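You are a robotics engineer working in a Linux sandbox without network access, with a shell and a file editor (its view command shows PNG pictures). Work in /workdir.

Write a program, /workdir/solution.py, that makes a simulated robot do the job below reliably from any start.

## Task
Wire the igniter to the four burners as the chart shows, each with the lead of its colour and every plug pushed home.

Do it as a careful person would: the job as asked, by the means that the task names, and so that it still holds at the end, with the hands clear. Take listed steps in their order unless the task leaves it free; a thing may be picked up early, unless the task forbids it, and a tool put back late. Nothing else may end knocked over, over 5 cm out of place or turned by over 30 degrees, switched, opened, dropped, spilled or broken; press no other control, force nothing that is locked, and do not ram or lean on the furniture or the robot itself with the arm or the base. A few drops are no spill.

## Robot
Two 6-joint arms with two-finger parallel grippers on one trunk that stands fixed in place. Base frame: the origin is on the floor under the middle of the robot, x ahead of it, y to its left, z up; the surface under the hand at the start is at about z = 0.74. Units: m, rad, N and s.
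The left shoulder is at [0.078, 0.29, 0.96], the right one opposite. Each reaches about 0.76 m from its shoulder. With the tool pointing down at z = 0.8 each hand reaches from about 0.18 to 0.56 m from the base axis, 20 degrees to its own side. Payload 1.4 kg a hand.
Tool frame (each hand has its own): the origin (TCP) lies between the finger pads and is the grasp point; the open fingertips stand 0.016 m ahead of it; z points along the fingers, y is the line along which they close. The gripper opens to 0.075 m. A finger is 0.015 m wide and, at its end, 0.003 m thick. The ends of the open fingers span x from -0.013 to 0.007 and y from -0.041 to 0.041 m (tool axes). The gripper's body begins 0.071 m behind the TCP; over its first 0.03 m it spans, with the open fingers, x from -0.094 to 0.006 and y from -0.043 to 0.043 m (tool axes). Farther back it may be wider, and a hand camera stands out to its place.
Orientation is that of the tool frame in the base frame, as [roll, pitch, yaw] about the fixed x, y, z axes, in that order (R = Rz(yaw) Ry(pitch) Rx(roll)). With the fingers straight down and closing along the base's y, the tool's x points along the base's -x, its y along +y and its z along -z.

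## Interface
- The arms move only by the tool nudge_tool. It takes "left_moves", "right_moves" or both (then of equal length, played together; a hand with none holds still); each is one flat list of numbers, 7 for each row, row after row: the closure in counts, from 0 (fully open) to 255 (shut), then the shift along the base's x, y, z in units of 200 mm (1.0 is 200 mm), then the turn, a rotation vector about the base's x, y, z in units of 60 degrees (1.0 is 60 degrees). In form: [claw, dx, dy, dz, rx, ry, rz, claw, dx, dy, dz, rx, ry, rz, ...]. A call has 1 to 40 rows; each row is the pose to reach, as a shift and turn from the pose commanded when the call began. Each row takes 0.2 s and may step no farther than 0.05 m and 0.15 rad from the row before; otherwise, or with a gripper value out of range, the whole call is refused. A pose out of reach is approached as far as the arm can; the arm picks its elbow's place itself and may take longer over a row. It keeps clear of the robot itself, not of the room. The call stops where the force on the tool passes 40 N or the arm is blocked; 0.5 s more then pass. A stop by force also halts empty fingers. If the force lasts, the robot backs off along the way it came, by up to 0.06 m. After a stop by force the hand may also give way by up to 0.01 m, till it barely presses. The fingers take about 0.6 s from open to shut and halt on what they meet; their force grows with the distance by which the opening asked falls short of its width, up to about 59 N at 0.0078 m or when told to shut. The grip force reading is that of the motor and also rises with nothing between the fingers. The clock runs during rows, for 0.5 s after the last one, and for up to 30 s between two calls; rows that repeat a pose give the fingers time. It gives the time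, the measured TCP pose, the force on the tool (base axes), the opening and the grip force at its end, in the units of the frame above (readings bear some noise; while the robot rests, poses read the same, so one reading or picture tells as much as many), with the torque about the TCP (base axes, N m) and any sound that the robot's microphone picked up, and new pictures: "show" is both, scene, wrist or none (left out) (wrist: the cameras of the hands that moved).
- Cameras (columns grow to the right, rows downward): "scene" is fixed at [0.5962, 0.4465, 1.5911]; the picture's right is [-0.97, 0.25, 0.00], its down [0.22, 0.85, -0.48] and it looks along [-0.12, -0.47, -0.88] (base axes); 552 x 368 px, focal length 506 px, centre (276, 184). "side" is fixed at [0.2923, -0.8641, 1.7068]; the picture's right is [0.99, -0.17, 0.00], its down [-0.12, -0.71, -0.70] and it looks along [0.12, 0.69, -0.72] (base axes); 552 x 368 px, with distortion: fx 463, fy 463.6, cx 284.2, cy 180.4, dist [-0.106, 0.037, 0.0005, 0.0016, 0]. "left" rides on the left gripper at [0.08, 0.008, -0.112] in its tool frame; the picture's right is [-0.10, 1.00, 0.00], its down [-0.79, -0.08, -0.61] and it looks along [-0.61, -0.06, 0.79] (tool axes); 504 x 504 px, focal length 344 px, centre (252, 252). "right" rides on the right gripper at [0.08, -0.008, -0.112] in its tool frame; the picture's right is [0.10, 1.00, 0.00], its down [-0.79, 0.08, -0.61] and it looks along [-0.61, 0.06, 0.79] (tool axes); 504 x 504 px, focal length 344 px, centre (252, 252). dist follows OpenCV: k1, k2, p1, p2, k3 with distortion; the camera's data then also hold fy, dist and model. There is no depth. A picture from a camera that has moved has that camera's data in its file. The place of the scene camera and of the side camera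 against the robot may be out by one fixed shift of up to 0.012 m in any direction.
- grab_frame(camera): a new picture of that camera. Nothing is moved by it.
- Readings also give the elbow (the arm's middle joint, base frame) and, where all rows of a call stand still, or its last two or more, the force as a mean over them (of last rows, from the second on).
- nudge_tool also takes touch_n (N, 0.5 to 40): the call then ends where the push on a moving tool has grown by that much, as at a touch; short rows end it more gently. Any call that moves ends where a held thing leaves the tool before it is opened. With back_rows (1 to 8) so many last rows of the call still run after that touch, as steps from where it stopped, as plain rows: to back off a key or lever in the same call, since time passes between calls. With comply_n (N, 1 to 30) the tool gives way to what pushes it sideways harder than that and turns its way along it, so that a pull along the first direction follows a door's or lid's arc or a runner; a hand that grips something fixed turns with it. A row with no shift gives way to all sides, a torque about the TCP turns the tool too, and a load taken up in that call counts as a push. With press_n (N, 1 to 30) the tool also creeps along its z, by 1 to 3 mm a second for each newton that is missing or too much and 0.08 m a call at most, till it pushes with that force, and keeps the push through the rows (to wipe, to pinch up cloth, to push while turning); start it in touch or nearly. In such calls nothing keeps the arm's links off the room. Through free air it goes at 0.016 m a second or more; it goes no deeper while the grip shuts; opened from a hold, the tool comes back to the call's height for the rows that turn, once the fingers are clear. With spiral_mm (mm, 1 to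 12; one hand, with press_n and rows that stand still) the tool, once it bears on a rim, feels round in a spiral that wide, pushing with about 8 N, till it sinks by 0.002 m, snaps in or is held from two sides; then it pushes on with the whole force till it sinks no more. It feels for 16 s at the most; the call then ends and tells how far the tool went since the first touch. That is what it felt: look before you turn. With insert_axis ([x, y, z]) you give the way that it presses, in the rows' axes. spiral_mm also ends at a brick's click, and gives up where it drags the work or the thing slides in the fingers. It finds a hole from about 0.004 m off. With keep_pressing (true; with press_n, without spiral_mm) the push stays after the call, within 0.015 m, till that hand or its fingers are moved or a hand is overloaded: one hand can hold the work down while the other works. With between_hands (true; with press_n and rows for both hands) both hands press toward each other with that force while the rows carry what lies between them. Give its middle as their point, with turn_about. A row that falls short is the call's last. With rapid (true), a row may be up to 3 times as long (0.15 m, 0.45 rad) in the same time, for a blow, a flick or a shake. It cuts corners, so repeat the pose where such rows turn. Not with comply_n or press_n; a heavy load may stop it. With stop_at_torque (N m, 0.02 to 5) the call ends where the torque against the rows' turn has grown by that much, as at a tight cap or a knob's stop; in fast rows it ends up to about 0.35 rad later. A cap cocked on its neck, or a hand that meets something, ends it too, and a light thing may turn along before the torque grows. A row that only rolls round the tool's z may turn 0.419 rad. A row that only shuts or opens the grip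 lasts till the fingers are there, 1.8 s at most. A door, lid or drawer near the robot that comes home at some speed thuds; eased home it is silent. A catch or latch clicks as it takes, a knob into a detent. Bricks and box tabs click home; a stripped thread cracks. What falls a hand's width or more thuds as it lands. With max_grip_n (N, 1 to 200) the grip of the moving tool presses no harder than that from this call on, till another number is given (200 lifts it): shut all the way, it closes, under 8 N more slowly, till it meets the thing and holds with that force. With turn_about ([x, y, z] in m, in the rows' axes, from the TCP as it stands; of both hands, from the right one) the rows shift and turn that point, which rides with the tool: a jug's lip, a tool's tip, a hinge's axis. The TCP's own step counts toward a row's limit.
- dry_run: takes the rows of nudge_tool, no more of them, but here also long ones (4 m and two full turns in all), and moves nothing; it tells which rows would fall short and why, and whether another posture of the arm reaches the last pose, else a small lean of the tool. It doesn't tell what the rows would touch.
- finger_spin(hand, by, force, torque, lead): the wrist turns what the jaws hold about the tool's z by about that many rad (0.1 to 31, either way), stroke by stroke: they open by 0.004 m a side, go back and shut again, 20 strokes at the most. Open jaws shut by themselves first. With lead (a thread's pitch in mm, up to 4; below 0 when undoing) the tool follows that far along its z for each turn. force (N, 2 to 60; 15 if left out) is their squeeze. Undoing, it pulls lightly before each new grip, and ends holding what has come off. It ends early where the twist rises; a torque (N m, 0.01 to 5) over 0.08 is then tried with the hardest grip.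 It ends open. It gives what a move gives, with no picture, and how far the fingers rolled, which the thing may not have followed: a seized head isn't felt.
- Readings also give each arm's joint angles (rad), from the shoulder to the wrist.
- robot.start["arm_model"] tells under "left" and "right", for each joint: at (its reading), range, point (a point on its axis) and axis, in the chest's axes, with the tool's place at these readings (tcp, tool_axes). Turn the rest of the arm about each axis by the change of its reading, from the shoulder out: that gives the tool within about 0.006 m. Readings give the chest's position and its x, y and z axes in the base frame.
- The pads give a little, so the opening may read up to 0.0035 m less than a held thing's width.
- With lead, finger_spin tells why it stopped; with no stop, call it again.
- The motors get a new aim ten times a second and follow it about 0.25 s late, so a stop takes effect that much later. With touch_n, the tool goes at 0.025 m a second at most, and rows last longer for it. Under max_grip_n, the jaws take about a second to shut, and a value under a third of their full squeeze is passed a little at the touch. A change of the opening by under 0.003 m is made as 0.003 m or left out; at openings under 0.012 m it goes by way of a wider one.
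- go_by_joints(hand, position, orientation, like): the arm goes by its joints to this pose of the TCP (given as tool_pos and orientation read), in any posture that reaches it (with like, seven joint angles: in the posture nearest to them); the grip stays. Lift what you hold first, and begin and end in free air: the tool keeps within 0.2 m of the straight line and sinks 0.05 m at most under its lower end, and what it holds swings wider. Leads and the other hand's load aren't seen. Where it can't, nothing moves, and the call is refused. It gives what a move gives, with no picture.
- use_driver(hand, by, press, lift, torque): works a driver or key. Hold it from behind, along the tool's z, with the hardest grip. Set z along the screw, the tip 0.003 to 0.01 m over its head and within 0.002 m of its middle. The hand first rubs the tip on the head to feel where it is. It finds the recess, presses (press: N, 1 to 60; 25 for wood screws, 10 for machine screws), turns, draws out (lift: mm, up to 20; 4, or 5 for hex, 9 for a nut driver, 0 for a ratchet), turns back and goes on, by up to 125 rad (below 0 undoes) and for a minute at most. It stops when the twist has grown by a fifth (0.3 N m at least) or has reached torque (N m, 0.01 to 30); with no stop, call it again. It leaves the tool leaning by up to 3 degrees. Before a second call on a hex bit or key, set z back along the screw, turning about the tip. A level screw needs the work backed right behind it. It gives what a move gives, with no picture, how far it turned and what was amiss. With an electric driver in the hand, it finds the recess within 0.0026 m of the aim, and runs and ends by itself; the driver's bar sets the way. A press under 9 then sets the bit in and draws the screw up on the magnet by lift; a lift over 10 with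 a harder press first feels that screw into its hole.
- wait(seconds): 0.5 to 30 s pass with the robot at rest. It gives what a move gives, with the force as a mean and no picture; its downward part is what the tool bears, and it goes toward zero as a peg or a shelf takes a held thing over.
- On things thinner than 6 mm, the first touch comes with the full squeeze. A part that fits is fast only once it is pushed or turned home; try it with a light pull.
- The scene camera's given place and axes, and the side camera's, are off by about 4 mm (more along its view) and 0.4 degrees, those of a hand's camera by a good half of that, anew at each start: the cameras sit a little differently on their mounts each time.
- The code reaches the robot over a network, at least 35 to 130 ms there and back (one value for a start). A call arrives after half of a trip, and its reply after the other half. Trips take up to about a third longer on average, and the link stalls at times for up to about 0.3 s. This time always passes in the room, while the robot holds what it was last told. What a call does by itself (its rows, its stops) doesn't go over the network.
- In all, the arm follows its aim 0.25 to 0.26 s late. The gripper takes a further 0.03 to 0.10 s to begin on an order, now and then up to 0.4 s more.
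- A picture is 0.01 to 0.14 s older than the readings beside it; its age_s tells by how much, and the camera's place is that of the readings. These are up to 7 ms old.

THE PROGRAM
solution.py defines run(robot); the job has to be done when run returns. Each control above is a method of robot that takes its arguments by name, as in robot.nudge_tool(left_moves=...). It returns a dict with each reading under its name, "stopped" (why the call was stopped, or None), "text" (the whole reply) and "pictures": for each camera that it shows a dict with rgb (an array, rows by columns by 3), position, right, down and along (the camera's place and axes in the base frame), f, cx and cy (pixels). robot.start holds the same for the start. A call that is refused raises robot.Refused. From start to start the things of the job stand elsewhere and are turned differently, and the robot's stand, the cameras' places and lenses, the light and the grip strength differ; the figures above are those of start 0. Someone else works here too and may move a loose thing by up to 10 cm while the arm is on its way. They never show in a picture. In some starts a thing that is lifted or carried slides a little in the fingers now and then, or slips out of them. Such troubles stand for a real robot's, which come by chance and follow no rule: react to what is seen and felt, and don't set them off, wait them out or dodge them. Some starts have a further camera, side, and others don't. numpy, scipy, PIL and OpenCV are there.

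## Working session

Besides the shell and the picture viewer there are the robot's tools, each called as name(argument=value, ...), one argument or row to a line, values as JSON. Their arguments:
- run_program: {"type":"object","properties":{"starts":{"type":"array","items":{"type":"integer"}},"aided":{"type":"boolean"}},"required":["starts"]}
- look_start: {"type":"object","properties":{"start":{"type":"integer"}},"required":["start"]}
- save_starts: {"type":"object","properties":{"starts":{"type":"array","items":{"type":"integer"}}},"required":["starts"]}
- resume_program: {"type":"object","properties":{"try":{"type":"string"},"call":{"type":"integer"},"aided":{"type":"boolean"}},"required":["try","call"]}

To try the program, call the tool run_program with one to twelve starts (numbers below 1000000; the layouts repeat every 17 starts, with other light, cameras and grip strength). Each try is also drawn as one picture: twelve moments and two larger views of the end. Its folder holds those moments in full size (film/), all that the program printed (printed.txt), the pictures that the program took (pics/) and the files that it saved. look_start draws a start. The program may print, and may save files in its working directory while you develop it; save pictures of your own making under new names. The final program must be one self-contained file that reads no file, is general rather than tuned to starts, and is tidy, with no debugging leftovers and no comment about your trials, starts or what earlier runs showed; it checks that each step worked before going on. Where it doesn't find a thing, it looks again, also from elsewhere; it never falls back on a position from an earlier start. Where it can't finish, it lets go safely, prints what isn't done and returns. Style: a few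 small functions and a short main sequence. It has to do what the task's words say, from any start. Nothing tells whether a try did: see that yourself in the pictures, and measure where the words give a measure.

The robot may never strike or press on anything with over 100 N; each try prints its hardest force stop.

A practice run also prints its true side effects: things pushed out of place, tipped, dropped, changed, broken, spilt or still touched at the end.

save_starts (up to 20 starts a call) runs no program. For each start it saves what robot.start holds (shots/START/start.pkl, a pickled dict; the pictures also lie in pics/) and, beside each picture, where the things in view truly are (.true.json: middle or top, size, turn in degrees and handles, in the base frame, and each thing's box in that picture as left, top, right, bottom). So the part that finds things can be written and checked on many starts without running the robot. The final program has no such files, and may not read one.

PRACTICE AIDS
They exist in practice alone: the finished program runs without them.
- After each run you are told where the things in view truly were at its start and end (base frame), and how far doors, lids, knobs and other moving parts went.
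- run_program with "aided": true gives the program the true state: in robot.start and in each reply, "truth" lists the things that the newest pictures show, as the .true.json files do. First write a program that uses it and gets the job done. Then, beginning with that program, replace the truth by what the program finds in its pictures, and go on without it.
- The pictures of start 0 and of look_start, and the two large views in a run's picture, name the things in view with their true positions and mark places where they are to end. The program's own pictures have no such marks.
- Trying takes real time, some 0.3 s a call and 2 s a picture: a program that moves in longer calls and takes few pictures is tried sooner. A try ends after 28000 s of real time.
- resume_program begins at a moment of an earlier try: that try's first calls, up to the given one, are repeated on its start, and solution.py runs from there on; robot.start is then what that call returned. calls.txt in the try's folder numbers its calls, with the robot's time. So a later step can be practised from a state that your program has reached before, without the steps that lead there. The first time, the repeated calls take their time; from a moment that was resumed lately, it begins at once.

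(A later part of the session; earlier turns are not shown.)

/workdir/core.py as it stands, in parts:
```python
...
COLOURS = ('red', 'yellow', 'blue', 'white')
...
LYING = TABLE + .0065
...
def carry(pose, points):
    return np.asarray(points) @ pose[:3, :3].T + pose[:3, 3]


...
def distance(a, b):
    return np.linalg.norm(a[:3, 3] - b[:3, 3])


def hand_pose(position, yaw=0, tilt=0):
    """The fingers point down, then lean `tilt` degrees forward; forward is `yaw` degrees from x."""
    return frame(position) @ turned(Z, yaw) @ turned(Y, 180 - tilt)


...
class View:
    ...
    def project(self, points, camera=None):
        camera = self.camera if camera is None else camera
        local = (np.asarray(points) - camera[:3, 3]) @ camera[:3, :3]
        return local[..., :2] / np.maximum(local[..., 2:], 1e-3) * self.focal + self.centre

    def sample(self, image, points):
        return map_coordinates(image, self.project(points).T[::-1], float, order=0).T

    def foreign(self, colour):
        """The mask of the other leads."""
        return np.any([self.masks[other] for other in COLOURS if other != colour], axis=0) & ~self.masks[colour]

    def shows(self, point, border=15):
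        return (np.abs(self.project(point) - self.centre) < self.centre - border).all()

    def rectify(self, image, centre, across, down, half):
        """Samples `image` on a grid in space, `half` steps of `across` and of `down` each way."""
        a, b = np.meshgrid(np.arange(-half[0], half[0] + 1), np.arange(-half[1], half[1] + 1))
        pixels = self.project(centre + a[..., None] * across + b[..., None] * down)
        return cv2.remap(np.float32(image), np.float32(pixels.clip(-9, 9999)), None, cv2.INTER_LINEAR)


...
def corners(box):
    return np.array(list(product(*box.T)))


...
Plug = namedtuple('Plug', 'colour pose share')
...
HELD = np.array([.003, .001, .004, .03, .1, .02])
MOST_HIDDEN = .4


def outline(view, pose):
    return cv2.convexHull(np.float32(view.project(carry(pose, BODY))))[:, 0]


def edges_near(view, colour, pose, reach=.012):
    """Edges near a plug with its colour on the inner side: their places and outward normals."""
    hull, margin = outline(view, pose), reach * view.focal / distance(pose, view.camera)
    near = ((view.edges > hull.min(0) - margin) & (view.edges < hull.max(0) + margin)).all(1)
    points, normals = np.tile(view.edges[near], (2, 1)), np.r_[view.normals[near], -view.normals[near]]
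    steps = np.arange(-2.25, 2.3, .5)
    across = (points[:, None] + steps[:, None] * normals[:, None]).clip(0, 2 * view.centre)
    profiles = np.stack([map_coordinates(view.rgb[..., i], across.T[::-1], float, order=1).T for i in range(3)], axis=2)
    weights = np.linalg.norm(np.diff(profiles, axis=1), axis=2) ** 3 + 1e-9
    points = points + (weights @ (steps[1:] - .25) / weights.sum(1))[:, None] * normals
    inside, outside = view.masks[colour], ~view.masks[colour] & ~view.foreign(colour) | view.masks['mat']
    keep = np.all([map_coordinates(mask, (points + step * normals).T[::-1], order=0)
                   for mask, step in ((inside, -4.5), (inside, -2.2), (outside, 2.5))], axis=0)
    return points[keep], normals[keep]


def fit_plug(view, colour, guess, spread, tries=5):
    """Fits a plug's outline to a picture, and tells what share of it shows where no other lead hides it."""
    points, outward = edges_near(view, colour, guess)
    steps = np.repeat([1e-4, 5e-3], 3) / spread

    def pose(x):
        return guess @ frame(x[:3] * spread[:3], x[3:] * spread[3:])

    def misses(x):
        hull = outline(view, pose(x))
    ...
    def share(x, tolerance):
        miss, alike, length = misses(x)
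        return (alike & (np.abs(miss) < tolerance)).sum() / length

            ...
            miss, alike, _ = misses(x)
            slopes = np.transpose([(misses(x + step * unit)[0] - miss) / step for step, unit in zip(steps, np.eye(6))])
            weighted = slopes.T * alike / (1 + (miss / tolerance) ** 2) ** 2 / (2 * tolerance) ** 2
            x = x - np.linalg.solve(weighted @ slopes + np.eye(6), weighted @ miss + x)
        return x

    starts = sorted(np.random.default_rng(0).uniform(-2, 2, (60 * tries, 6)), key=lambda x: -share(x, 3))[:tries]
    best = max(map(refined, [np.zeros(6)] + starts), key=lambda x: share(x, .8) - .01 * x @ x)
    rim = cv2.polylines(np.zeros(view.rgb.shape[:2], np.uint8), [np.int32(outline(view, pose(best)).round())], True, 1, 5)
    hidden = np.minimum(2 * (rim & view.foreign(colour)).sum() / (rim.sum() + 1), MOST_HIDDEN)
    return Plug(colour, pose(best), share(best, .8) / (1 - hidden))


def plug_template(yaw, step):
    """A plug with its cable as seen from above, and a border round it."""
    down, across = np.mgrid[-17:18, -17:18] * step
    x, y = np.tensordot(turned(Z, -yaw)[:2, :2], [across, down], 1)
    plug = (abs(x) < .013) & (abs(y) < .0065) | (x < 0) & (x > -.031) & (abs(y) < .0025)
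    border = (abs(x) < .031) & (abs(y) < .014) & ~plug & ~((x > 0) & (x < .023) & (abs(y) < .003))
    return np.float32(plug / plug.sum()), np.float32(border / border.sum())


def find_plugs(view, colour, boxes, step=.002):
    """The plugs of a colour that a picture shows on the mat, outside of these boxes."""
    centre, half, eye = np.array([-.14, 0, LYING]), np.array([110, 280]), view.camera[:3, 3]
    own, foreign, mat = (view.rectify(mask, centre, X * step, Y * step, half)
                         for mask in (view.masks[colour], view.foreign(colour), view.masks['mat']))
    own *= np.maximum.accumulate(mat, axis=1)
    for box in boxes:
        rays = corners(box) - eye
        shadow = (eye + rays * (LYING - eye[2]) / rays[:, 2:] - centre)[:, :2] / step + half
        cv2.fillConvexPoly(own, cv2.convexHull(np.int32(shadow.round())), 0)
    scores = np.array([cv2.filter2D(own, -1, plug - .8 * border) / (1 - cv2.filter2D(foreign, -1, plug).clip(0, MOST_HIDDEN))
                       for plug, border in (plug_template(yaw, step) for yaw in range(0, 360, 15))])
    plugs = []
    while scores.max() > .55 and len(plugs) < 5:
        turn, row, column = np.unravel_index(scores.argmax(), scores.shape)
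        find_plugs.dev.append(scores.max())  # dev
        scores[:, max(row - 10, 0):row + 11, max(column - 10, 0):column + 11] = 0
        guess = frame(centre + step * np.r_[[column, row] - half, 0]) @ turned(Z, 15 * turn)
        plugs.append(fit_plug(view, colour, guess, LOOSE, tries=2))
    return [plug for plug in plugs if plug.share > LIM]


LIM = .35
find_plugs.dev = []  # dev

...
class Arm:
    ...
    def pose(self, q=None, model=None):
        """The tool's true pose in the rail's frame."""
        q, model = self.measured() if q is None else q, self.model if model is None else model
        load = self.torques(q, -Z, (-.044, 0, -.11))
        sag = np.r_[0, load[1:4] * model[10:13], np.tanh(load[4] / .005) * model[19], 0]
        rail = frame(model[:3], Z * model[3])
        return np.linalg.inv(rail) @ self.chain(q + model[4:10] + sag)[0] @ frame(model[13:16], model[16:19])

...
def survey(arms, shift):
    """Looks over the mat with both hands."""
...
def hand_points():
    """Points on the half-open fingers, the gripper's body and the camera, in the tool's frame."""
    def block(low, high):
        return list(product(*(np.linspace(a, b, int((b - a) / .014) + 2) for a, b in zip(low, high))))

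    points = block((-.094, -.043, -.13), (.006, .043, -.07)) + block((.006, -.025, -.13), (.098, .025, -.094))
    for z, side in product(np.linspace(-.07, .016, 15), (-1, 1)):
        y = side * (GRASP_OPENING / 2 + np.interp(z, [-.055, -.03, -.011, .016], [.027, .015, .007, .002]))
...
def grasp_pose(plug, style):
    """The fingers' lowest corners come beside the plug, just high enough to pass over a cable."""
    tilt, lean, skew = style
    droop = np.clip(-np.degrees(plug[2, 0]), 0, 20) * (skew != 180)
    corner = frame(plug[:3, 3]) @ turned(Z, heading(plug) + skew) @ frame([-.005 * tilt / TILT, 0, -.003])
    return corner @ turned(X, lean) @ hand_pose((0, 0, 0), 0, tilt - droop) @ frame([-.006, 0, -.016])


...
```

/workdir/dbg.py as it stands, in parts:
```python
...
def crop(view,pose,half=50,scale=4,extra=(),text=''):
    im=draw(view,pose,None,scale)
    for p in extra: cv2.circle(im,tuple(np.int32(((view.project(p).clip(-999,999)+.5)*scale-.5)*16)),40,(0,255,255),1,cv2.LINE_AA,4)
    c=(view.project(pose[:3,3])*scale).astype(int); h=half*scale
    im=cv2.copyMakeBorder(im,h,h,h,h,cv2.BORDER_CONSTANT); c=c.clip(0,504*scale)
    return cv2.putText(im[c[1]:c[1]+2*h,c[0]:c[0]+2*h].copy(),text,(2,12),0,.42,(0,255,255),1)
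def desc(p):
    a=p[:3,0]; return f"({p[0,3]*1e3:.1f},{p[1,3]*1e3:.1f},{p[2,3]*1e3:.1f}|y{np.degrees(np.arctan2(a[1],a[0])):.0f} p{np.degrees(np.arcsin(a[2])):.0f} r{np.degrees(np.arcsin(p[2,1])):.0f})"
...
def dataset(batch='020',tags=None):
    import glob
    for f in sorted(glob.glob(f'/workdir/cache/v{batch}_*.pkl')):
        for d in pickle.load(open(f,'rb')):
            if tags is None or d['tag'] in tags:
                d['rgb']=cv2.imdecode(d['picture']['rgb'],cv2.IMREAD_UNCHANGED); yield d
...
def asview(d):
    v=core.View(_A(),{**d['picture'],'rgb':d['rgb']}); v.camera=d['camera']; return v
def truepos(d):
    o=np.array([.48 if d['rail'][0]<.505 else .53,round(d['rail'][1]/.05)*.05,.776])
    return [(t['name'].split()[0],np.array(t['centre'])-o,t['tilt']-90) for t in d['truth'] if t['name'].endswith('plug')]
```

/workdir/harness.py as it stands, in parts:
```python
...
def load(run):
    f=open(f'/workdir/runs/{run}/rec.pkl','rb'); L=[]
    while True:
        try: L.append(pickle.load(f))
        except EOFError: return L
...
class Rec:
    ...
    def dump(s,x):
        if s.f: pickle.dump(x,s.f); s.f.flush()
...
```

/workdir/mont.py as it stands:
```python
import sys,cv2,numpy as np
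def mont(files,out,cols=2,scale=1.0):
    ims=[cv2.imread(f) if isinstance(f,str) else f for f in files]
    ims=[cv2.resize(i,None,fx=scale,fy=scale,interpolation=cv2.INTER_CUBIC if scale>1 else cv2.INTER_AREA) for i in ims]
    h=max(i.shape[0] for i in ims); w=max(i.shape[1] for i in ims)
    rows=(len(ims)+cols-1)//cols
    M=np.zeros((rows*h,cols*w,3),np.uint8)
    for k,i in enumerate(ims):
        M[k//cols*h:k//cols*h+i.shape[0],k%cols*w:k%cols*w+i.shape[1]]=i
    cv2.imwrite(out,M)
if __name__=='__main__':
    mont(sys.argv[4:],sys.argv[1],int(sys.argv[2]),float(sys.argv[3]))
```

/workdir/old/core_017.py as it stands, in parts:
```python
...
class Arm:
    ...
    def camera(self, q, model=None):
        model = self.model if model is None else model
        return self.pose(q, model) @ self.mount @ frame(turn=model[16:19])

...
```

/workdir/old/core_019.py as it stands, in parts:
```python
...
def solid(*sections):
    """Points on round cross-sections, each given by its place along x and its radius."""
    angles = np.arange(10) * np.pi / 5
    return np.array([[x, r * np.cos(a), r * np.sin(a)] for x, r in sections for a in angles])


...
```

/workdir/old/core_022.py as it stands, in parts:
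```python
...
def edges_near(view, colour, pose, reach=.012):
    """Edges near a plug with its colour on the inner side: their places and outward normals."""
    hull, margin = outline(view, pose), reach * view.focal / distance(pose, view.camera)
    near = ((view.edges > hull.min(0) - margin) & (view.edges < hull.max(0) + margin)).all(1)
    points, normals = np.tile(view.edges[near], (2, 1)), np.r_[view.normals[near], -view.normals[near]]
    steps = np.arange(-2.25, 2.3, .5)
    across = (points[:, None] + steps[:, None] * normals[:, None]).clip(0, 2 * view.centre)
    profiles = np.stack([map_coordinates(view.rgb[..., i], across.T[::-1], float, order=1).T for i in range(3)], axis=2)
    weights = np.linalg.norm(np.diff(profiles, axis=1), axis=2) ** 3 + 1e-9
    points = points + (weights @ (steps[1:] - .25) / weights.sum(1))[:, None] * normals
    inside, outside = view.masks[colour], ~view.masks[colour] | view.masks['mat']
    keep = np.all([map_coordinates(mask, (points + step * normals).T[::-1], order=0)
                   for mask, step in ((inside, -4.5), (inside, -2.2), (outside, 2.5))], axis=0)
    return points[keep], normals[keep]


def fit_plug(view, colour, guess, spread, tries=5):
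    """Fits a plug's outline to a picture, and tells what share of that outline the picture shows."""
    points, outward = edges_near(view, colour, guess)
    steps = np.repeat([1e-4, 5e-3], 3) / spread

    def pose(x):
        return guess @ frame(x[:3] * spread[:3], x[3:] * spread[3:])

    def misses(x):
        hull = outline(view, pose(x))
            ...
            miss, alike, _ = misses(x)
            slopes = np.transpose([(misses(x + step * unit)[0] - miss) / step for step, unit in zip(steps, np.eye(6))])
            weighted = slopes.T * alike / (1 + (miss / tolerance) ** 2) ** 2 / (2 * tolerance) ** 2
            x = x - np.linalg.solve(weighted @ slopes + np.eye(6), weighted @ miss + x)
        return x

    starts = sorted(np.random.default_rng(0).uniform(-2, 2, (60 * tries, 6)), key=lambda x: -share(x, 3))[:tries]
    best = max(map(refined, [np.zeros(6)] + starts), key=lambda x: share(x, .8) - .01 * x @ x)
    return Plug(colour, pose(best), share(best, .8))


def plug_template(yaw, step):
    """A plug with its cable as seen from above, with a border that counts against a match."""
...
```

View /workdir/v/survey.png

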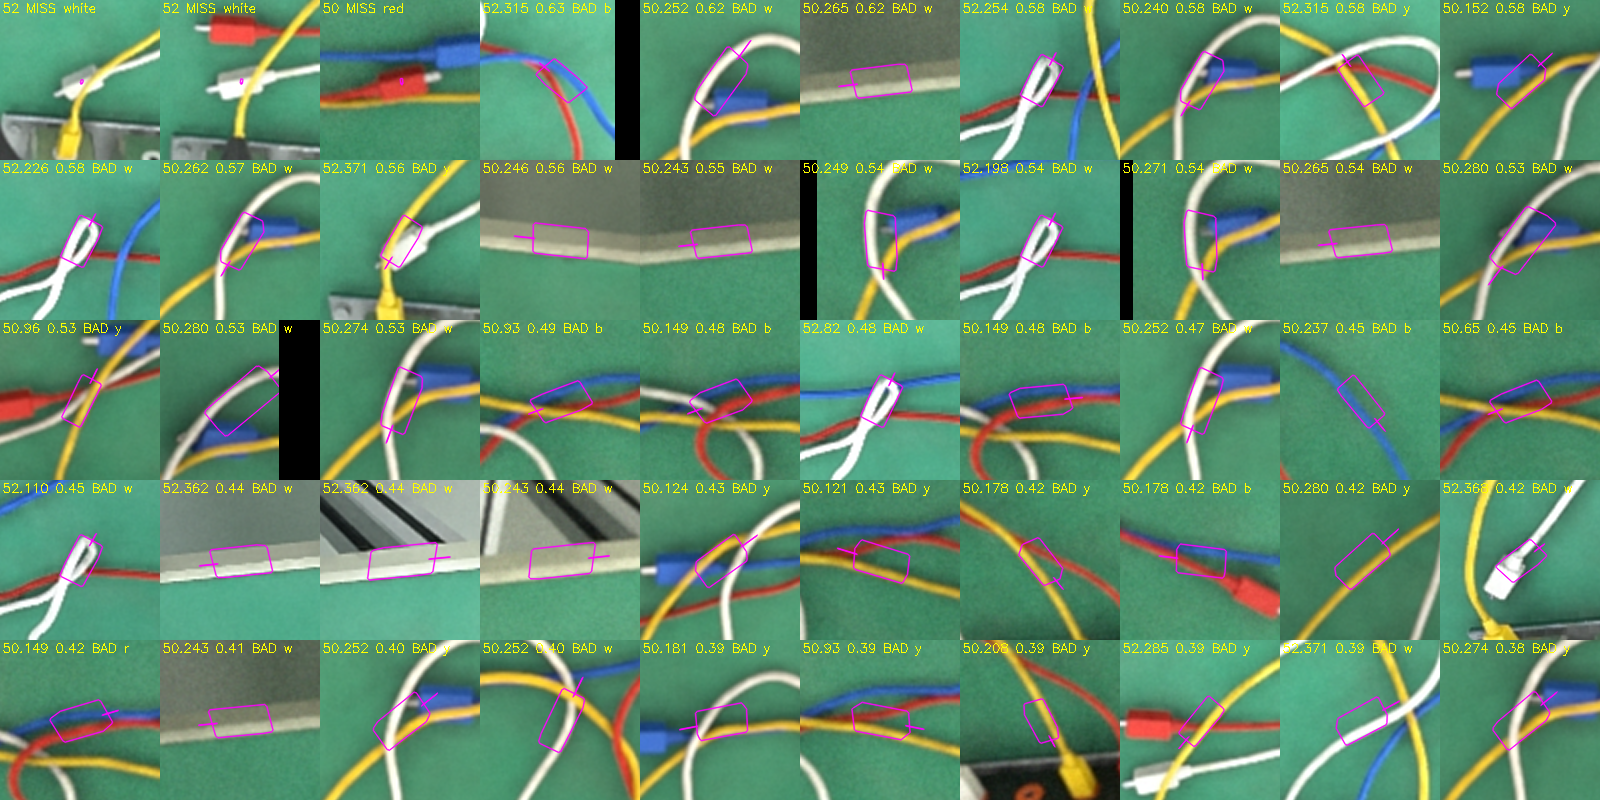

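```bash
cd /workdir && export OMP_NUM_THREADS=1 && cat > t20.py <<'E'
# candidate features
from dbg import *
from core import *
import core,sys,time
cv2.setNumThreads(1)
core.LIM=.0
out=[]; sel=eval(sys.argv[2]); k=0
for i,d in enumerate(dataset('022',['survey'])):
    if d['start'] not in sel or (d['start']==55 and d['n']>290): continue
    v=asview(d); T=[t for t in truepos(d) if t[1][2]<-.015]
    for c in COLOURS:
        find_plugs.dev.clear()
        for p,sc in zip(find_plugs(v,c,d['boxes']),find_plugs.dev):
            t=min([t for t in T if t[0]==c] or [(c,np.ones(3),0)],key=lambda t:np.linalg.norm(t[1]-p.pose[:3,3])); e=np.linalg.norm(t[1]-p.pose[:3,3])
            m=cv2.fillConvexPoly(np.zeros((504,504),np.uint8),np.int32(outline(v,p.pose).round()),1); m=cv2.erode(m,None)>0
            if not m.any(): continue
            dt=cv2.distanceTransform(np.uint8(v.masks[c]),cv2.DIST_L2,5)[m].max()*distance(p.pose,v.camera)/v.focal*1e3
            rim=cv2.polylines(np.zeros((504,504),np.uint8),[np.int32(outline(v,p.pose).round())],True,1,5); hid=min(2*(rim&v.foreign(c)).sum()/(rim.sum()+1),.4)
            out.append(dict(start=d['start'],n=d['n'],c=c,e=e,score=sc,share=p.share,hid=hid,own=v.masks[c][m].mean(),mat=v.masks['mat'][m].mean(),foreign=v.foreign(c)[m].mean(),dt=dt,x=p.pose[0,3],im=crop(v,p.pose,40,2,text=f"{d['start']}.{d['n']} {c[0]} {p.share:.2f}")))
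pickle.dump(out,open(f'cache/cand{sys.argv[1]}.pkl','wb'))
E
(python t20.py 1 "(50,47)" &) ; python t20.py 2 "(52,55,49)"; sleep 5; pgrep -f t20.py; python - <<'E'
import pickle,numpy as np
C=sum((pickle.load(open(f'cache/cand{i}.pkl','rb')) for i in (1,2)),[])
np.set_printoptions(suppress=True,linewidth=200,precision=2)
K=['score','share','hid','own','mat','foreign','dt','x']
G=np.array([[c[k] for k in K] for c in C if c['e']<.012]); B=np.array([[c[k] for k in K] for c in C if c['e']>.018])
print(K,len(G),len(B)); print(np.percentile(G,[0,1,3,10,50,100],axis=0)); print(np.percentile(B,[0,50,90,97,99,100],axis=0))
print(sorted(round(c['x'],3) for c in C if c['e']>.018 and c['x']<-.21))
E
```

```text
['score', 'share', 'hid', 'own', 'mat', 'foreign', 'dt', 'x'] 249 615
[[ 0.64  0.03  0.    0.58  0.    0.    5.64 -0.21]
 [ 0.72  0.21  0.    0.6   0.    0.    7.31 -0.21]
 [ 0.74  0.26  0.    0.67  0.    0.    7.84 -0.21]
 [ 0.76  0.51  0.    0.84  0.    0.    8.81 -0.2 ]
 [ 0.84  0.82  0.05  1.    0.    0.   10.34 -0.12]
 [ 0.92  1.08  0.4   1.    0.21  0.37 14.32 -0.01]]
[[ 0.55  0.01  0.    0.18  0.    0.    2.84 -0.27]
 [ 0.67  0.28  0.    0.81  0.26  0.    9.16 -0.24]
 [ 0.79  0.38  0.4   1.    0.51  0.36 23.3  -0.09]
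 [ 0.81  0.53  0.4   1.    0.64  0.5  25.13 -0.04]
 [ 0.84  0.58  0.4   1.    0.68  0.57 35.84 -0.04]
 [ 0.87  0.65  0.4   1.    0.73  0.73 49.41 -0.02]]
[np.float64(-0.271), np.float64(-0.253), np.float64(-0.253), np.float64(-0.253), np.float64(-0.253), np.float64(-0.252), np.float64(-0.252), np.float64(-0.252), np.float64(-0.251), np.float64(-0.251), np.float64(-0.251), np.float64(-0.25), np.float64(-0.246), np.float64(-0.246), np.float64(-0.246), np.float64(-0.246), np.float64(-0.246), np.float64(-0.246), np.float64(-0.246), np.float64(-0.246), np.float64(-0.246), np.float64(-0.246), np.float64(-0.245), np.float64(-0.245), np.float64(-0.245), np.float64(-0.245), np.float64(-0.245), np.float64(-0.245), np.float64(-0.245), np.float64(-0.245), np.float64(-0.245), np.float64(-0.245), np.float64(-0.245), np.float64(-0.245), np.float64(-0.245), np.float64(-0.245), np.float64(-0.245), np.float64(-0.245), np.float64(-0.245), np.float64(-0.245), np.float64(-0.245), np.float64(-0.245), np.float64(-0.245), np.float64(-0.245), np.float64(-0.245), np.float64(-0.245), np.float64(-0.245), np.float64(-0.245), np.float64(-0.245), np.float64(-0.245), np.float64(-0.245), np.float64(-0.245), np.float64(-0.245), np.float64(-0.245), np.float64(-0.245), np.float64(-0.245), np.float64(-0.245), np.float64(-0.245), np.float64(-0.245), np.float64(-0.245), np.float64(-0.245), np.float64(-0.245), np.float64(-0.245), np.float64(-0.245), np.float64(-0.245), np.float64(-0.245), np.float64(-0.245), np.float64(-0.245), np.float64(-0.245), np.float64(-0.245), np.float64(-0.245), np.float64(-0.245), np.float64(-0.245), np.float64(-0.245), np.float64(-0.245), np.float64(-0.245), np.float64(-0.245), np.float64(-0.245), np.float64(-0.245), np.float64(-0.245), np.float64(-0.245), np.float64(-0.245), np.float64(-0.245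), np.float64(-0.245), np.float64(-0.245), np.float64(-0.245), np.float64(-0.245), np.float64(-0.245), np.float64(-0.245), np.float64(-0.245), np.float64(-0.245), np.float64(-0.245), np.float64(-0.245), np.float64(-0.245), np.float64(-0.245), np.float64(-0.245), np.float64(-0.245), np.float64(-0.245), np.float64(-0.245), np.float64(-0.245), np.float64(-0.245), np.float64(-0.245), np.float64(-0.245), np.float64(-0.245), np.float64(-0.245), np.float64(-0.245), np.float64(-0.245), np.float64(-0.245), np.float64(-0.245), np.float64(-0.245), np.float64(-0.245), np.float64(-0.245), np.float64(-0.245), np.float64(-0.245), np.float64(-0.245), np.float64(-0.245), np.float64(-0.245), np.float64(-0.245), np.float64(-0.245), np.float64(-0.245), np.float64(-0.245), np.float64(-0.245), np.float64(-0.245), np.float64(-0.245), np.float64(-0.245), np.float64(-0.245), np.float64(-0.245), np.float64(-0.245), np.float64(-0.245), np.float64(-0.245), np.float64(-0.245), np.float64(-0.245), np.float64(-0.245), np.float64(-0.245), np.float64(-0.245), np.float64(-0.245), np.float64(-0.245), np.float64(-0.245), np.float64(-0.245), np.float64(-0.245), np.float64(-0.245), np.float64(-0.245), np.float64(-0.245), np.float64(-0.245), np.float64(-0.245), np.float64(-0.245), np.float64(-0.245), np.float64(-0.245), np.float64(-0.245), np.float64(-0.245), np.float64(-0.245), np.float64(-0.245), np.float64(-0.245), np.float64(-0.245), np.float64(-0.245), np.float64(-0.245), np.float64(-0.245), np.float64(-0.245), np.float64(-0.245), np.float64(-0.245), np.float64(-0.245), np.float64(-0.245), np.float64(-0.245), np.float64(-0.245), np.float64(-0.245), np.float64(-0.245), np.float64(-0.245), np.float64(-0.245), np.float64(-0.245), np.float64(-0.244), np.float64(-0.244), np.float64(-0.244), np.float64(-0.244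), np.float64(-0.244), np.float64(-0.244), np.float64(-0.244), np.float64(-0.244), np.float64(-0.244), np.float64(-0.244), np.float64(-0.244), np.float64(-0.244), np.float64(-0.244), np.float64(-0.244), np.float64(-0.244), np.float64(-0.244), np.float64(-0.244), np.float64(-0.244), np.float64(-0.244), np.float64(-0.244), np.float64(-0.244), np.float64(-0.244), np.float64(-0.244), np.float64(-0.244), np.float64(-0.244), np.float64(-0.244), np.float64(-0.244), np.float64(-0.244), np.float64(-0.244), np.float64(-0.244), np.float64(-0.244), np.float64(-0.244), np.float64(-0.244), np.float64(-0.244), np.float64(-0.244), np.float64(-0.244), np.float64(-0.244), np.float64(-0.244), np.float64(-0.244), np.float64(-0.244), np.float64(-0.244), np.float64(-0.244), np.float64(-0.244), np.float64(-0.244), np.float64(-0.244), np.float64(-0.244), np.float64(-0.244), np.float64(-0.244), np.float64(-0.244), np.float64(-0.244), np.float64(-0.244), np.float64(-0.244), np.float64(-0.244), np.float64(-0.244), np.float64(-0.244), np.float64(-0.244), np.float64(-0.244), np.float64(-0.244), np.float64(-0.244), np.float64(-0.244), np.float64(-0.244), np.float64(-0.244), np.float64(-0.244), np.float64(-0.244), np.float64(-0.244), np.float64(-0.244), np.float64(-0.244), np.float64(-0.244), np.float64(-0.244), np.float64(-0.244), np.float64(-0.244), np.float64(-0.244), np.float64(-0.244), np.float64(-0.244), np.float64(-0.244), np.float64(-0.244), np.float64(-0.244), np.float64(-0.244), np.float64(-0.244), np.float64(-0.244), np.float64(-0.244), np.float64(-0.244), np.float64(-0.244), np.float64(-0.244), np.float64(-0.244), np.float64(-0.244), np.float64(-0.244), np.float64(-0.244), np.float64(-0.244), np.float64(-0.244), np.float64(-0.244), np.float64(-0.244), np.float64(-0.244), np.float64(-0.244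), np.float64(-0.244), np.float64(-0.244), np.float64(-0.244), np.float64(-0.244), np.float64(-0.244), np.float64(-0.244), np.float64(-0.244), np.float64(-0.244), np.float64(-0.244), np.float64(-0.244), np.float64(-0.244), np.float64(-0.244), np.float64(-0.244), np.float64(-0.244), np.float64(-0.244), np.float64(-0.244), np.float64(-0.244), np.float64(-0.244), np.float64(-0.244), np.float64(-0.244), np.float64(-0.244), np.float64(-0.244), np.float64(-0.244), np.float64(-0.244), np.float64(-0.244), np.float64(-0.244), np.float64(-0.244), np.float64(-0.244), np.float64(-0.244), np.float64(-0.244), np.float64(-0.244), np.float64(-0.244), np.float64(-0.244), np.float64(-0.244), np.float64(-0.244), np.float64(-0.244), np.float64(-0.244), np.float64(-0.244), np.float64(-0.244), np.float64(-0.244), np.float64(-0.244), np.float64(-0.244), np.float64(-0.244), np.float64(-0.244), np.float64(-0.244), np.float64(-0.243), np.float64(-0.243), np.float64(-0.243), np.float64(-0.243), np.float64(-0.243), np.float64(-0.243), np.float64(-0.243), np.float64(-0.242), np.float64(-0.24), np.float64(-0.24), np.float64(-0.24), np.float64(-0.239), np.float64(-0.239), np.float64(-0.238), np.float64(-0.237), np.float64(-0.237), np.float64(-0.237), np.float64(-0.236), np.float64(-0.236), np.float64(-0.224), np.float64(-0.223), np.float64(-0.222), np.float64(-0.222), np.float64(-0.217), np.float64(-0.212)]
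```

```bash
cd /workdir && export OMP_NUM_THREADS=1 && python - <<'E'
import pickle,numpy as np,cv2
from mont import mont
C=sum((pickle.load(open(f'cache/cand{i}.pkl','rb')) for i in (1,2)),[])
C=[c for c in C if c['x']>-.232]
def tag(c): return cv2.putText(cv2.putText(c['im'].copy(),f"s{c['score']:.2f} o{c['own']:.2f} m{c['mat']:.2f}",(2,155),0,.4,(0,255,255)),f"h{c['hid']:.2f} d{c['dt']:.0f}",(2,140),0,.4,(0,255,255))
G=sorted([c for c in C if c['e']<.018 and (c['share']<.55 or c['own']<.7 or c['mat']>.08)],key=lambda c:c['share'])
B=sorted([c for c in C if c['e']>.018 and c['score']>.6 and c['own']>.5 and c['mat']<.2],key=lambda c:-c['share'])
print(len(G),len(B))
mont(([tag(c) for c in G]+[G[0]['im']*0]*40)[:40]+[tag(c) for c in B[:20]],'v/a.png',10)
E
```

```text
38 12
```

View /workdir/v/a.png

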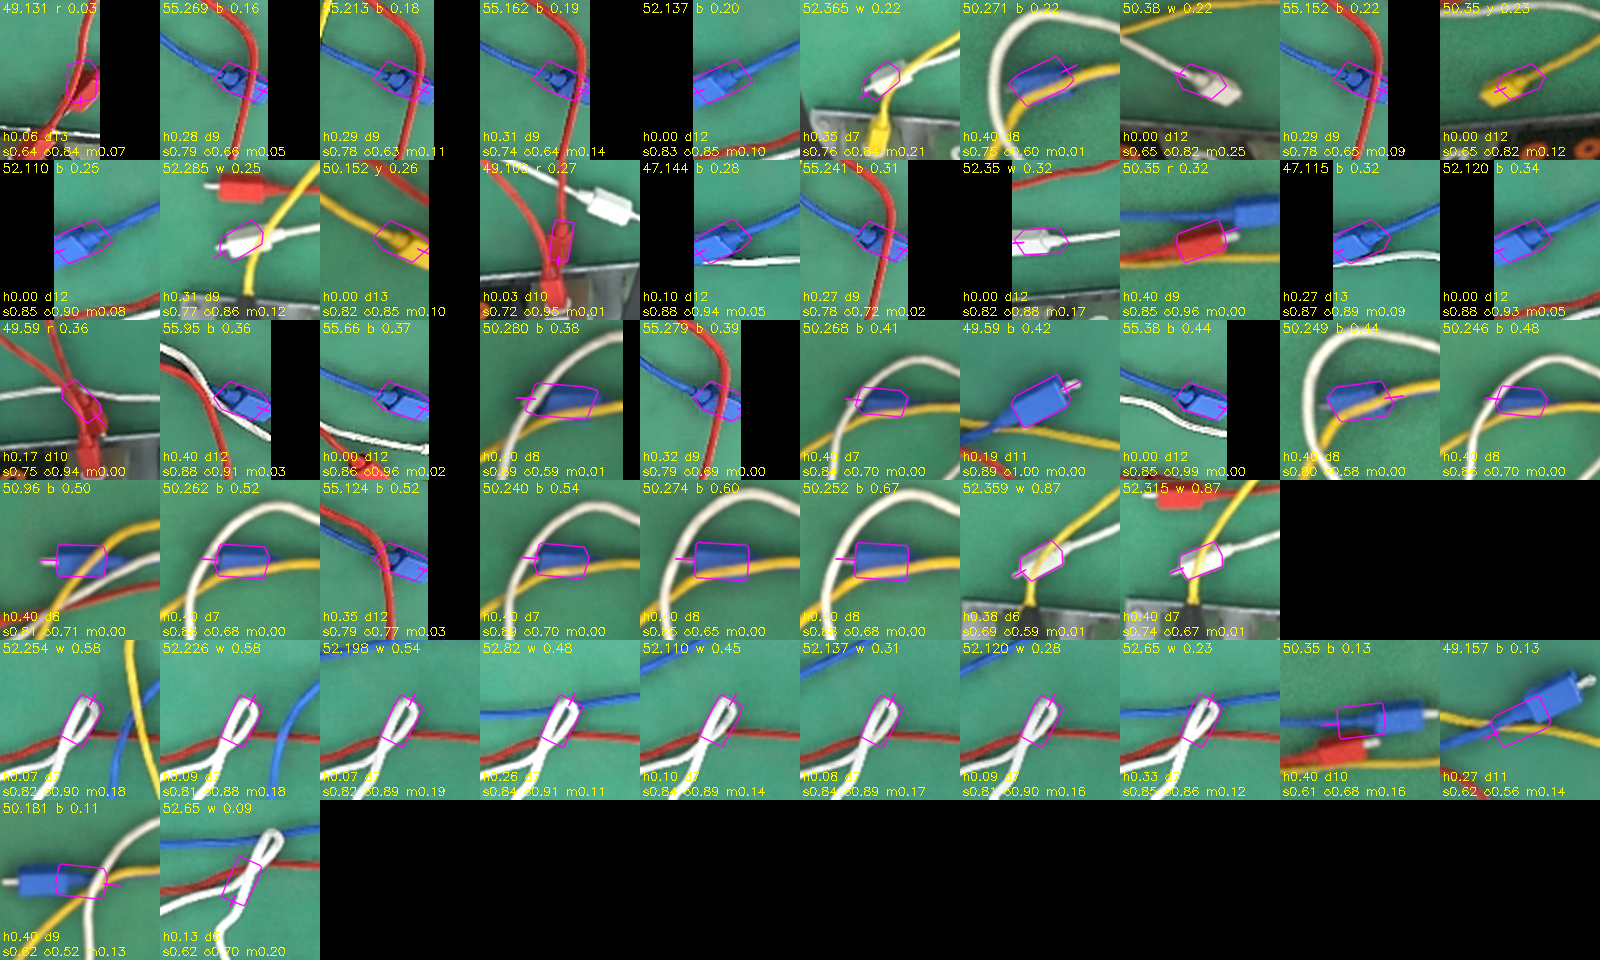

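```bash
cd /workdir && export OMP_NUM_THREADS=1 && cat > /tmp/p.py <<'E'
s=open('part1.py').read()
s=s.replace('''    centre, half, eye = np.array([-.14, 0, LYING]), np.array([110, 280]), view.camera[:3, 3]
    own, foreign, mat = (view.rectify(mask, centre, X * step, Y * step, half)
                         for mask in (view.masks[colour], view.foreign(colour), view.masks['mat']))
    own *= np.maximum.accumulate(mat, axis=1)
''','''    centre, half, eye = np.array([-.074, 0, LYING]), np.array([80, 260]), view.camera[:3, 3]
    own, foreign = (view.rectify(mask, centre, X * step, Y * step, half) for mask in (view.masks[colour], view.foreign(colour)))
''')
s=s.replace("while scores.max() > .55 and","while scores.max() > .62 and")
s=s.replace('''    return [plug for plug in plugs if plug.share > LIM]


LIM = .35
''','''    return [plug for plug in plugs if plug.share > .35 and solid(view, plug)]


''')
s=s.replace('''def find_plugs(''','''def solid(view, plug):
    """Tells a plug from cables side by side: most of its body has its colour, and no mat shows through."""
    inside = carry(plug.pose, lattice((-.01, -.004, -.004), (.01, .004, .004), .002))
    return view.sample(view.masks[plug.colour], inside).mean() > .45 and view.sample(view.masks['mat'], inside).mean() < .08


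def find_plugs(''')
s=s.replace('''def hand_pose(''','''def lattice(low, high, step):
    """Points that fill a box, at most a step apart."""
    return np.array(list(product(*(np.linspace(a, b, int((b - a) / step) + 2) for a, b in zip(low, high)))))


def hand_pose(''')
s=s.replace("cv2.filter2D(own, -1, plug - .8 * border) /","cv2.filter2D(own, -1, plug - .8 * border, borderType=cv2.BORDER_CONSTANT) /")
open('part1.py','w').write(s)
s=open('part3.py').read()
s=s.replace('''    def block(low, high):
        return list(product(*(np.linspace(a, b, int((b - a) / .014) + 2) for a, b in zip(low, high))))

    points = block((-.094, -.043, -.13), (.006, .043, -.07)) + block((.006, -.025, -.13), (.098, .025, -.094))
''','''    points = [*lattice((-.094, -.043, -.13), (.006, .043, -.07), .014), *lattice((.006, -.025, -.13), (.098, .025, -.094), .014)]
''')
open('part3.py','w').write(s)
E
python /tmp/p.py; cat part1.py part2.py part3.py > core.py; sed -i 's/if tag==.hold. and i%3 and d\[.share.\]>.35: continue/if tag=="hold" and i%3 and d["share"]>.62: continue/' t12.py
(python t19.py above 022 > d1.txt 2>&1 &); python t12.py hold HELD 022 | cut -c1-1500; cp v/a.png v/b.png; cat d1.txt
```

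```text
46 47 red (0.8,0.5,-3.6|y0 p1 r0) -1; 51 141 red (-1.8,0.1,-5.6|y0 p9 r-1) -3; 52 212 blue (-2.3,0.0,-3.3|y1 p1 r0) -1; 52 296 red (-1.9,0.8,-8.8|y-1 p-2 r0) -1; 52 328 red (-2.9,-0.2,1.1|y1 p9 r0) 1; 52 344 red (-2.4,-0.1,1.1|y0 p8 r1) 0; 55 309 blue (-4.2,0.6,-2.0|y-1 p6 r0) 0; 55 322 blue (-3.6,0.6,-2.4|y-1 p6 r-0) 1; 55 364 blue (-1.1,0.5,-6.0|y-0 p0 r1) 0; 55 367 blue (-1.7,0.5,-5.8|y-1 p0 r0) 0; 124 56.22928214073181
[[ 0.32 -4.12 -1.56 -2.87 -9.21 -1.07  0.  ]
 [ 0.43 -1.15 -0.98 -1.8  -4.78 -0.79  0.  ]
 [ 0.57  3.45 -0.1  -0.58 -0.74  0.02  2.  ]
 [ 0.75  5.94  0.81  0.96  1.21  0.87  3.  ]
 [ 0.84 50.02  1.38  2.6   2.43  1.38  3.  ]]
[array([0.43, 0.46, 0.6 ]), array([0.41, 0.47, 0.56]), array([0.39, 0.47, 0.57]), array([0.32, 0.47, 0.58])]
```

View /workdir/v/b.png

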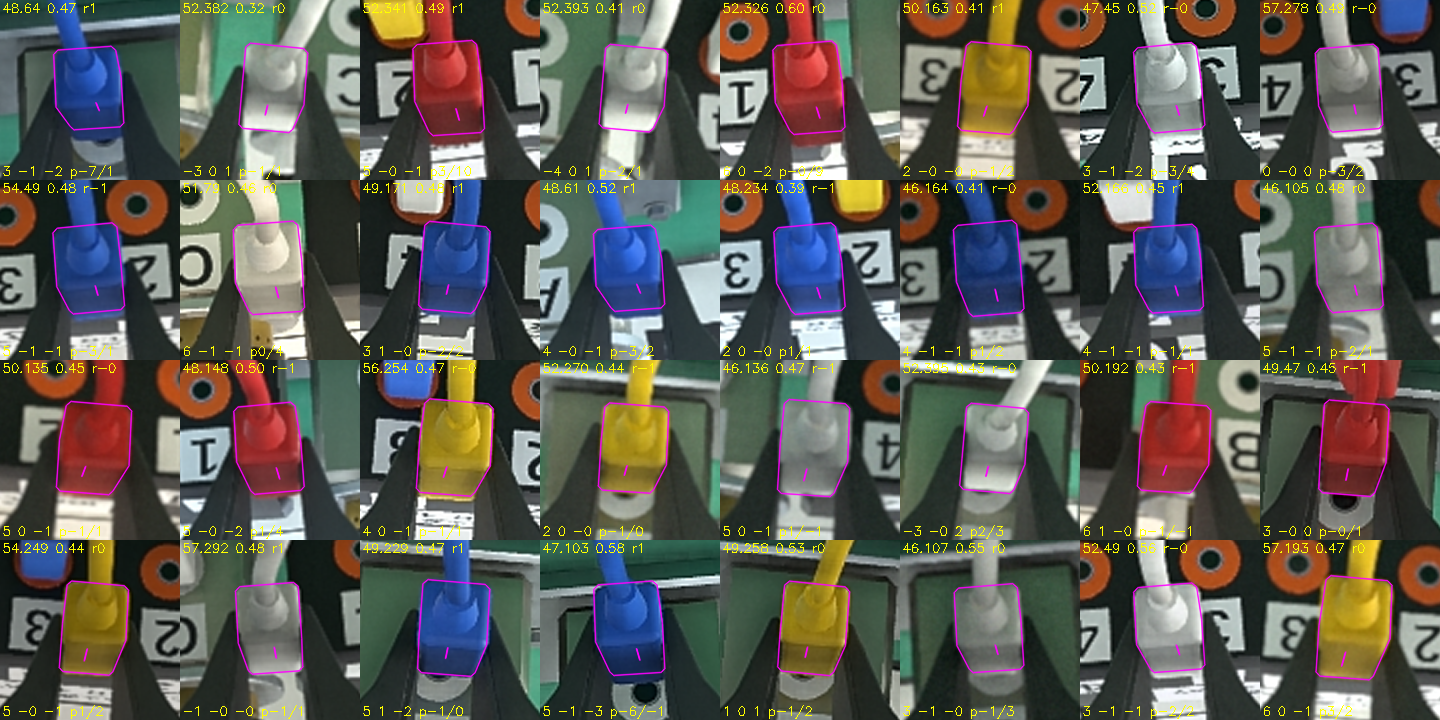

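```bash
cd /workdir && export OMP_NUM_THREADS=1 && cat d1.txt; cat > /tmp/p.py <<'E'
s=open('part1.py').read()
s=s.replace("~view.masks[colour] & ~view.foreign(colour) | view.masks['mat']","~view.masks[colour] | view.masks['mat']")
s=s.replace('''tells what share of it shows where no other lead hides it."""''','''tells what share of that outline the picture shows."""''')
a=s.index("    rim = cv2.polylines"); b=s.index("def plug_template")
s=s[:a]+"    return Plug(colour, pose(best), share(best, .8))\n\n\n"+s[b:]
s=s.replace("MOST_HIDDEN = .4\n","").replace("MOST_HIDDEN",".4").replace("plug.share > .35 and","plug.share > .25 and")
open('part1.py','w').write(s)
E
pkill -f t19.py; python /tmp/p.py; cat part1.py part2.py part3.py > core.py; (python t19.py above 022 > d1.txt 2>&1 &); python t19.py survey 022 "(50,52,55,49,47,48)"; cat d1.txt; python -c "
import cv2,numpy as np
a,b=cv2.imread('v/survey.png'),cv2.imread('v/above.png'); b=cv2.copyMakeBorder(b,0,0,0,a.shape[1]-b.shape[1],0); cv2.imwrite('v/a.png',np.vstack([a,b]))"
```

```text
300 miss 3 bad [0.33] 366.93562746047974
[[ 0.26  0.33 -2.65 -5.64]
 [ 0.39  0.78 -1.45 -3.69]
 [ 0.79  1.71  0.61  0.02]
 [ 0.9   4.26  1.93  3.08]
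 [ 1.1  12.77  3.31  7.93]]
119 miss 1 bad [] 103.53751730918884
[[ 0.29  0.74 -4.5  -3.31]
 [ 0.33  1.82 -3.09 -2.06]
 [ 0.83  4.63 -1.45  0.35]
 [ 0.91 10.99  2.15  3.25]
 [ 1.02 16.11  2.75  5.93]]
```

View /workdir/v/a.png

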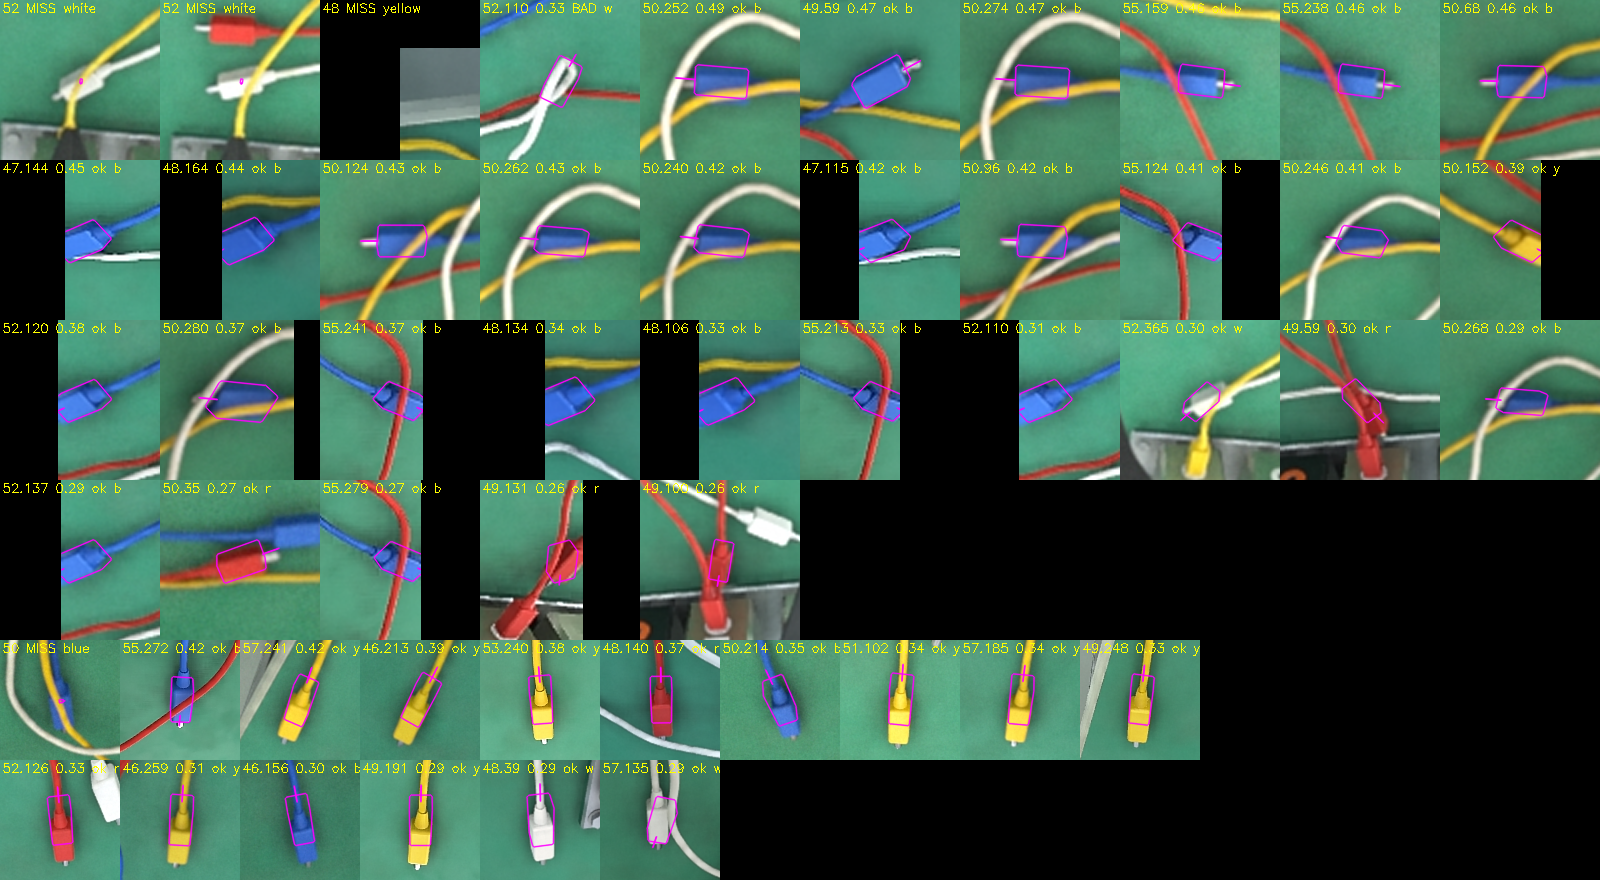

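```bash
cd /workdir && export OMP_NUM_THREADS=1 && cat > t21.py <<'E'
# finger path check on recorded grasps
from dbg import *
from core import *
import core,sys,re
PATH=np.r_[lattice((-.008,.008,-.02),(.007,.015,.017),.002)]; PATH=np.r_[PATH,PATH*[1,-1,1]]
rows=[]
for batch in sys.argv[1:]:
  prev=None
  for d in dataset(batch,['above','near']):
    if d['tag']=='above': prev=d; continue
    if d['start']==55 and d['n']>290: continue
    vs=[asview(prev),asview(d)]; pose=d['pose']
    txt=open(f"runs/{batch}_start{d['start']}/log.txt").read(); i=txt.index('near '+desc(pose)); after=txt[i:i+600]; before=txt[:i]
    style=eval(re.findall(r'\(\d+, -?\d+, -?\d+\)',before)[-1])
    pts=carry(grasp_pose(pose,style),PATH); counts=[]
    for c in COLOURS:
        ok=np.ones(len(pts),bool)
        for v in vs:
            m=np.uint8(v.masks[c]&~v.masks['mat'])
            if c==d['colour']: m=cv2.fillConvexPoly(m,np.int32(cv2.convexHull(np.float32(v.project(carry(pose,corners(np.array([[-.03,-.008,-.008],[.016,.008,.008]]))))))),0)
            ok&=v.sample(m,pts)>0
        counts.append(ok.sum())
    off=re.search(r'off \[(.*?)\]',after); w=re.search(r'width (\S+)',after)
    g=grasp_pose(pose,style)
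    im=np.vstack([cv2.resize(crop(v,pose,70,2),(190,190),interpolation=cv2.INTER_AREA) for v in vs])
    cv2.putText(im,f"{d['start']}.{d['n']} {counts[0]} {counts[1]} {counts[2]} {counts[3]}",(2,12),0,.42,(0,255,255)); cv2.putText(im,f"z{off and off[1].split()[2]} w{w and w[1]}",(2,202),0,.42,(0,255,255))
    rows.append((max(counts),im))
print(len(rows),len(PATH),sorted([int(r[0]) for r in rows if r[0]])[::-1])
mont([r[1] for r in sorted(rows,key=lambda r:-r[0])[:24]],'v/a.png',8)
E
python t21.py 020 022
```

```text
221 1800 [328, 232, 195, 163, 144, 139, 135, 124, 109, 104, 88, 87, 84, 83, 67, 65, 57, 52, 47, 44, 42, 41, 35, 34, 34, 34, 32, 26, 26, 16, 12, 9, 7, 6, 6, 2, 2, 2, 2, 2, 1, 1, 1, 1, 1, 1, 1, 1, 1, 1]
```

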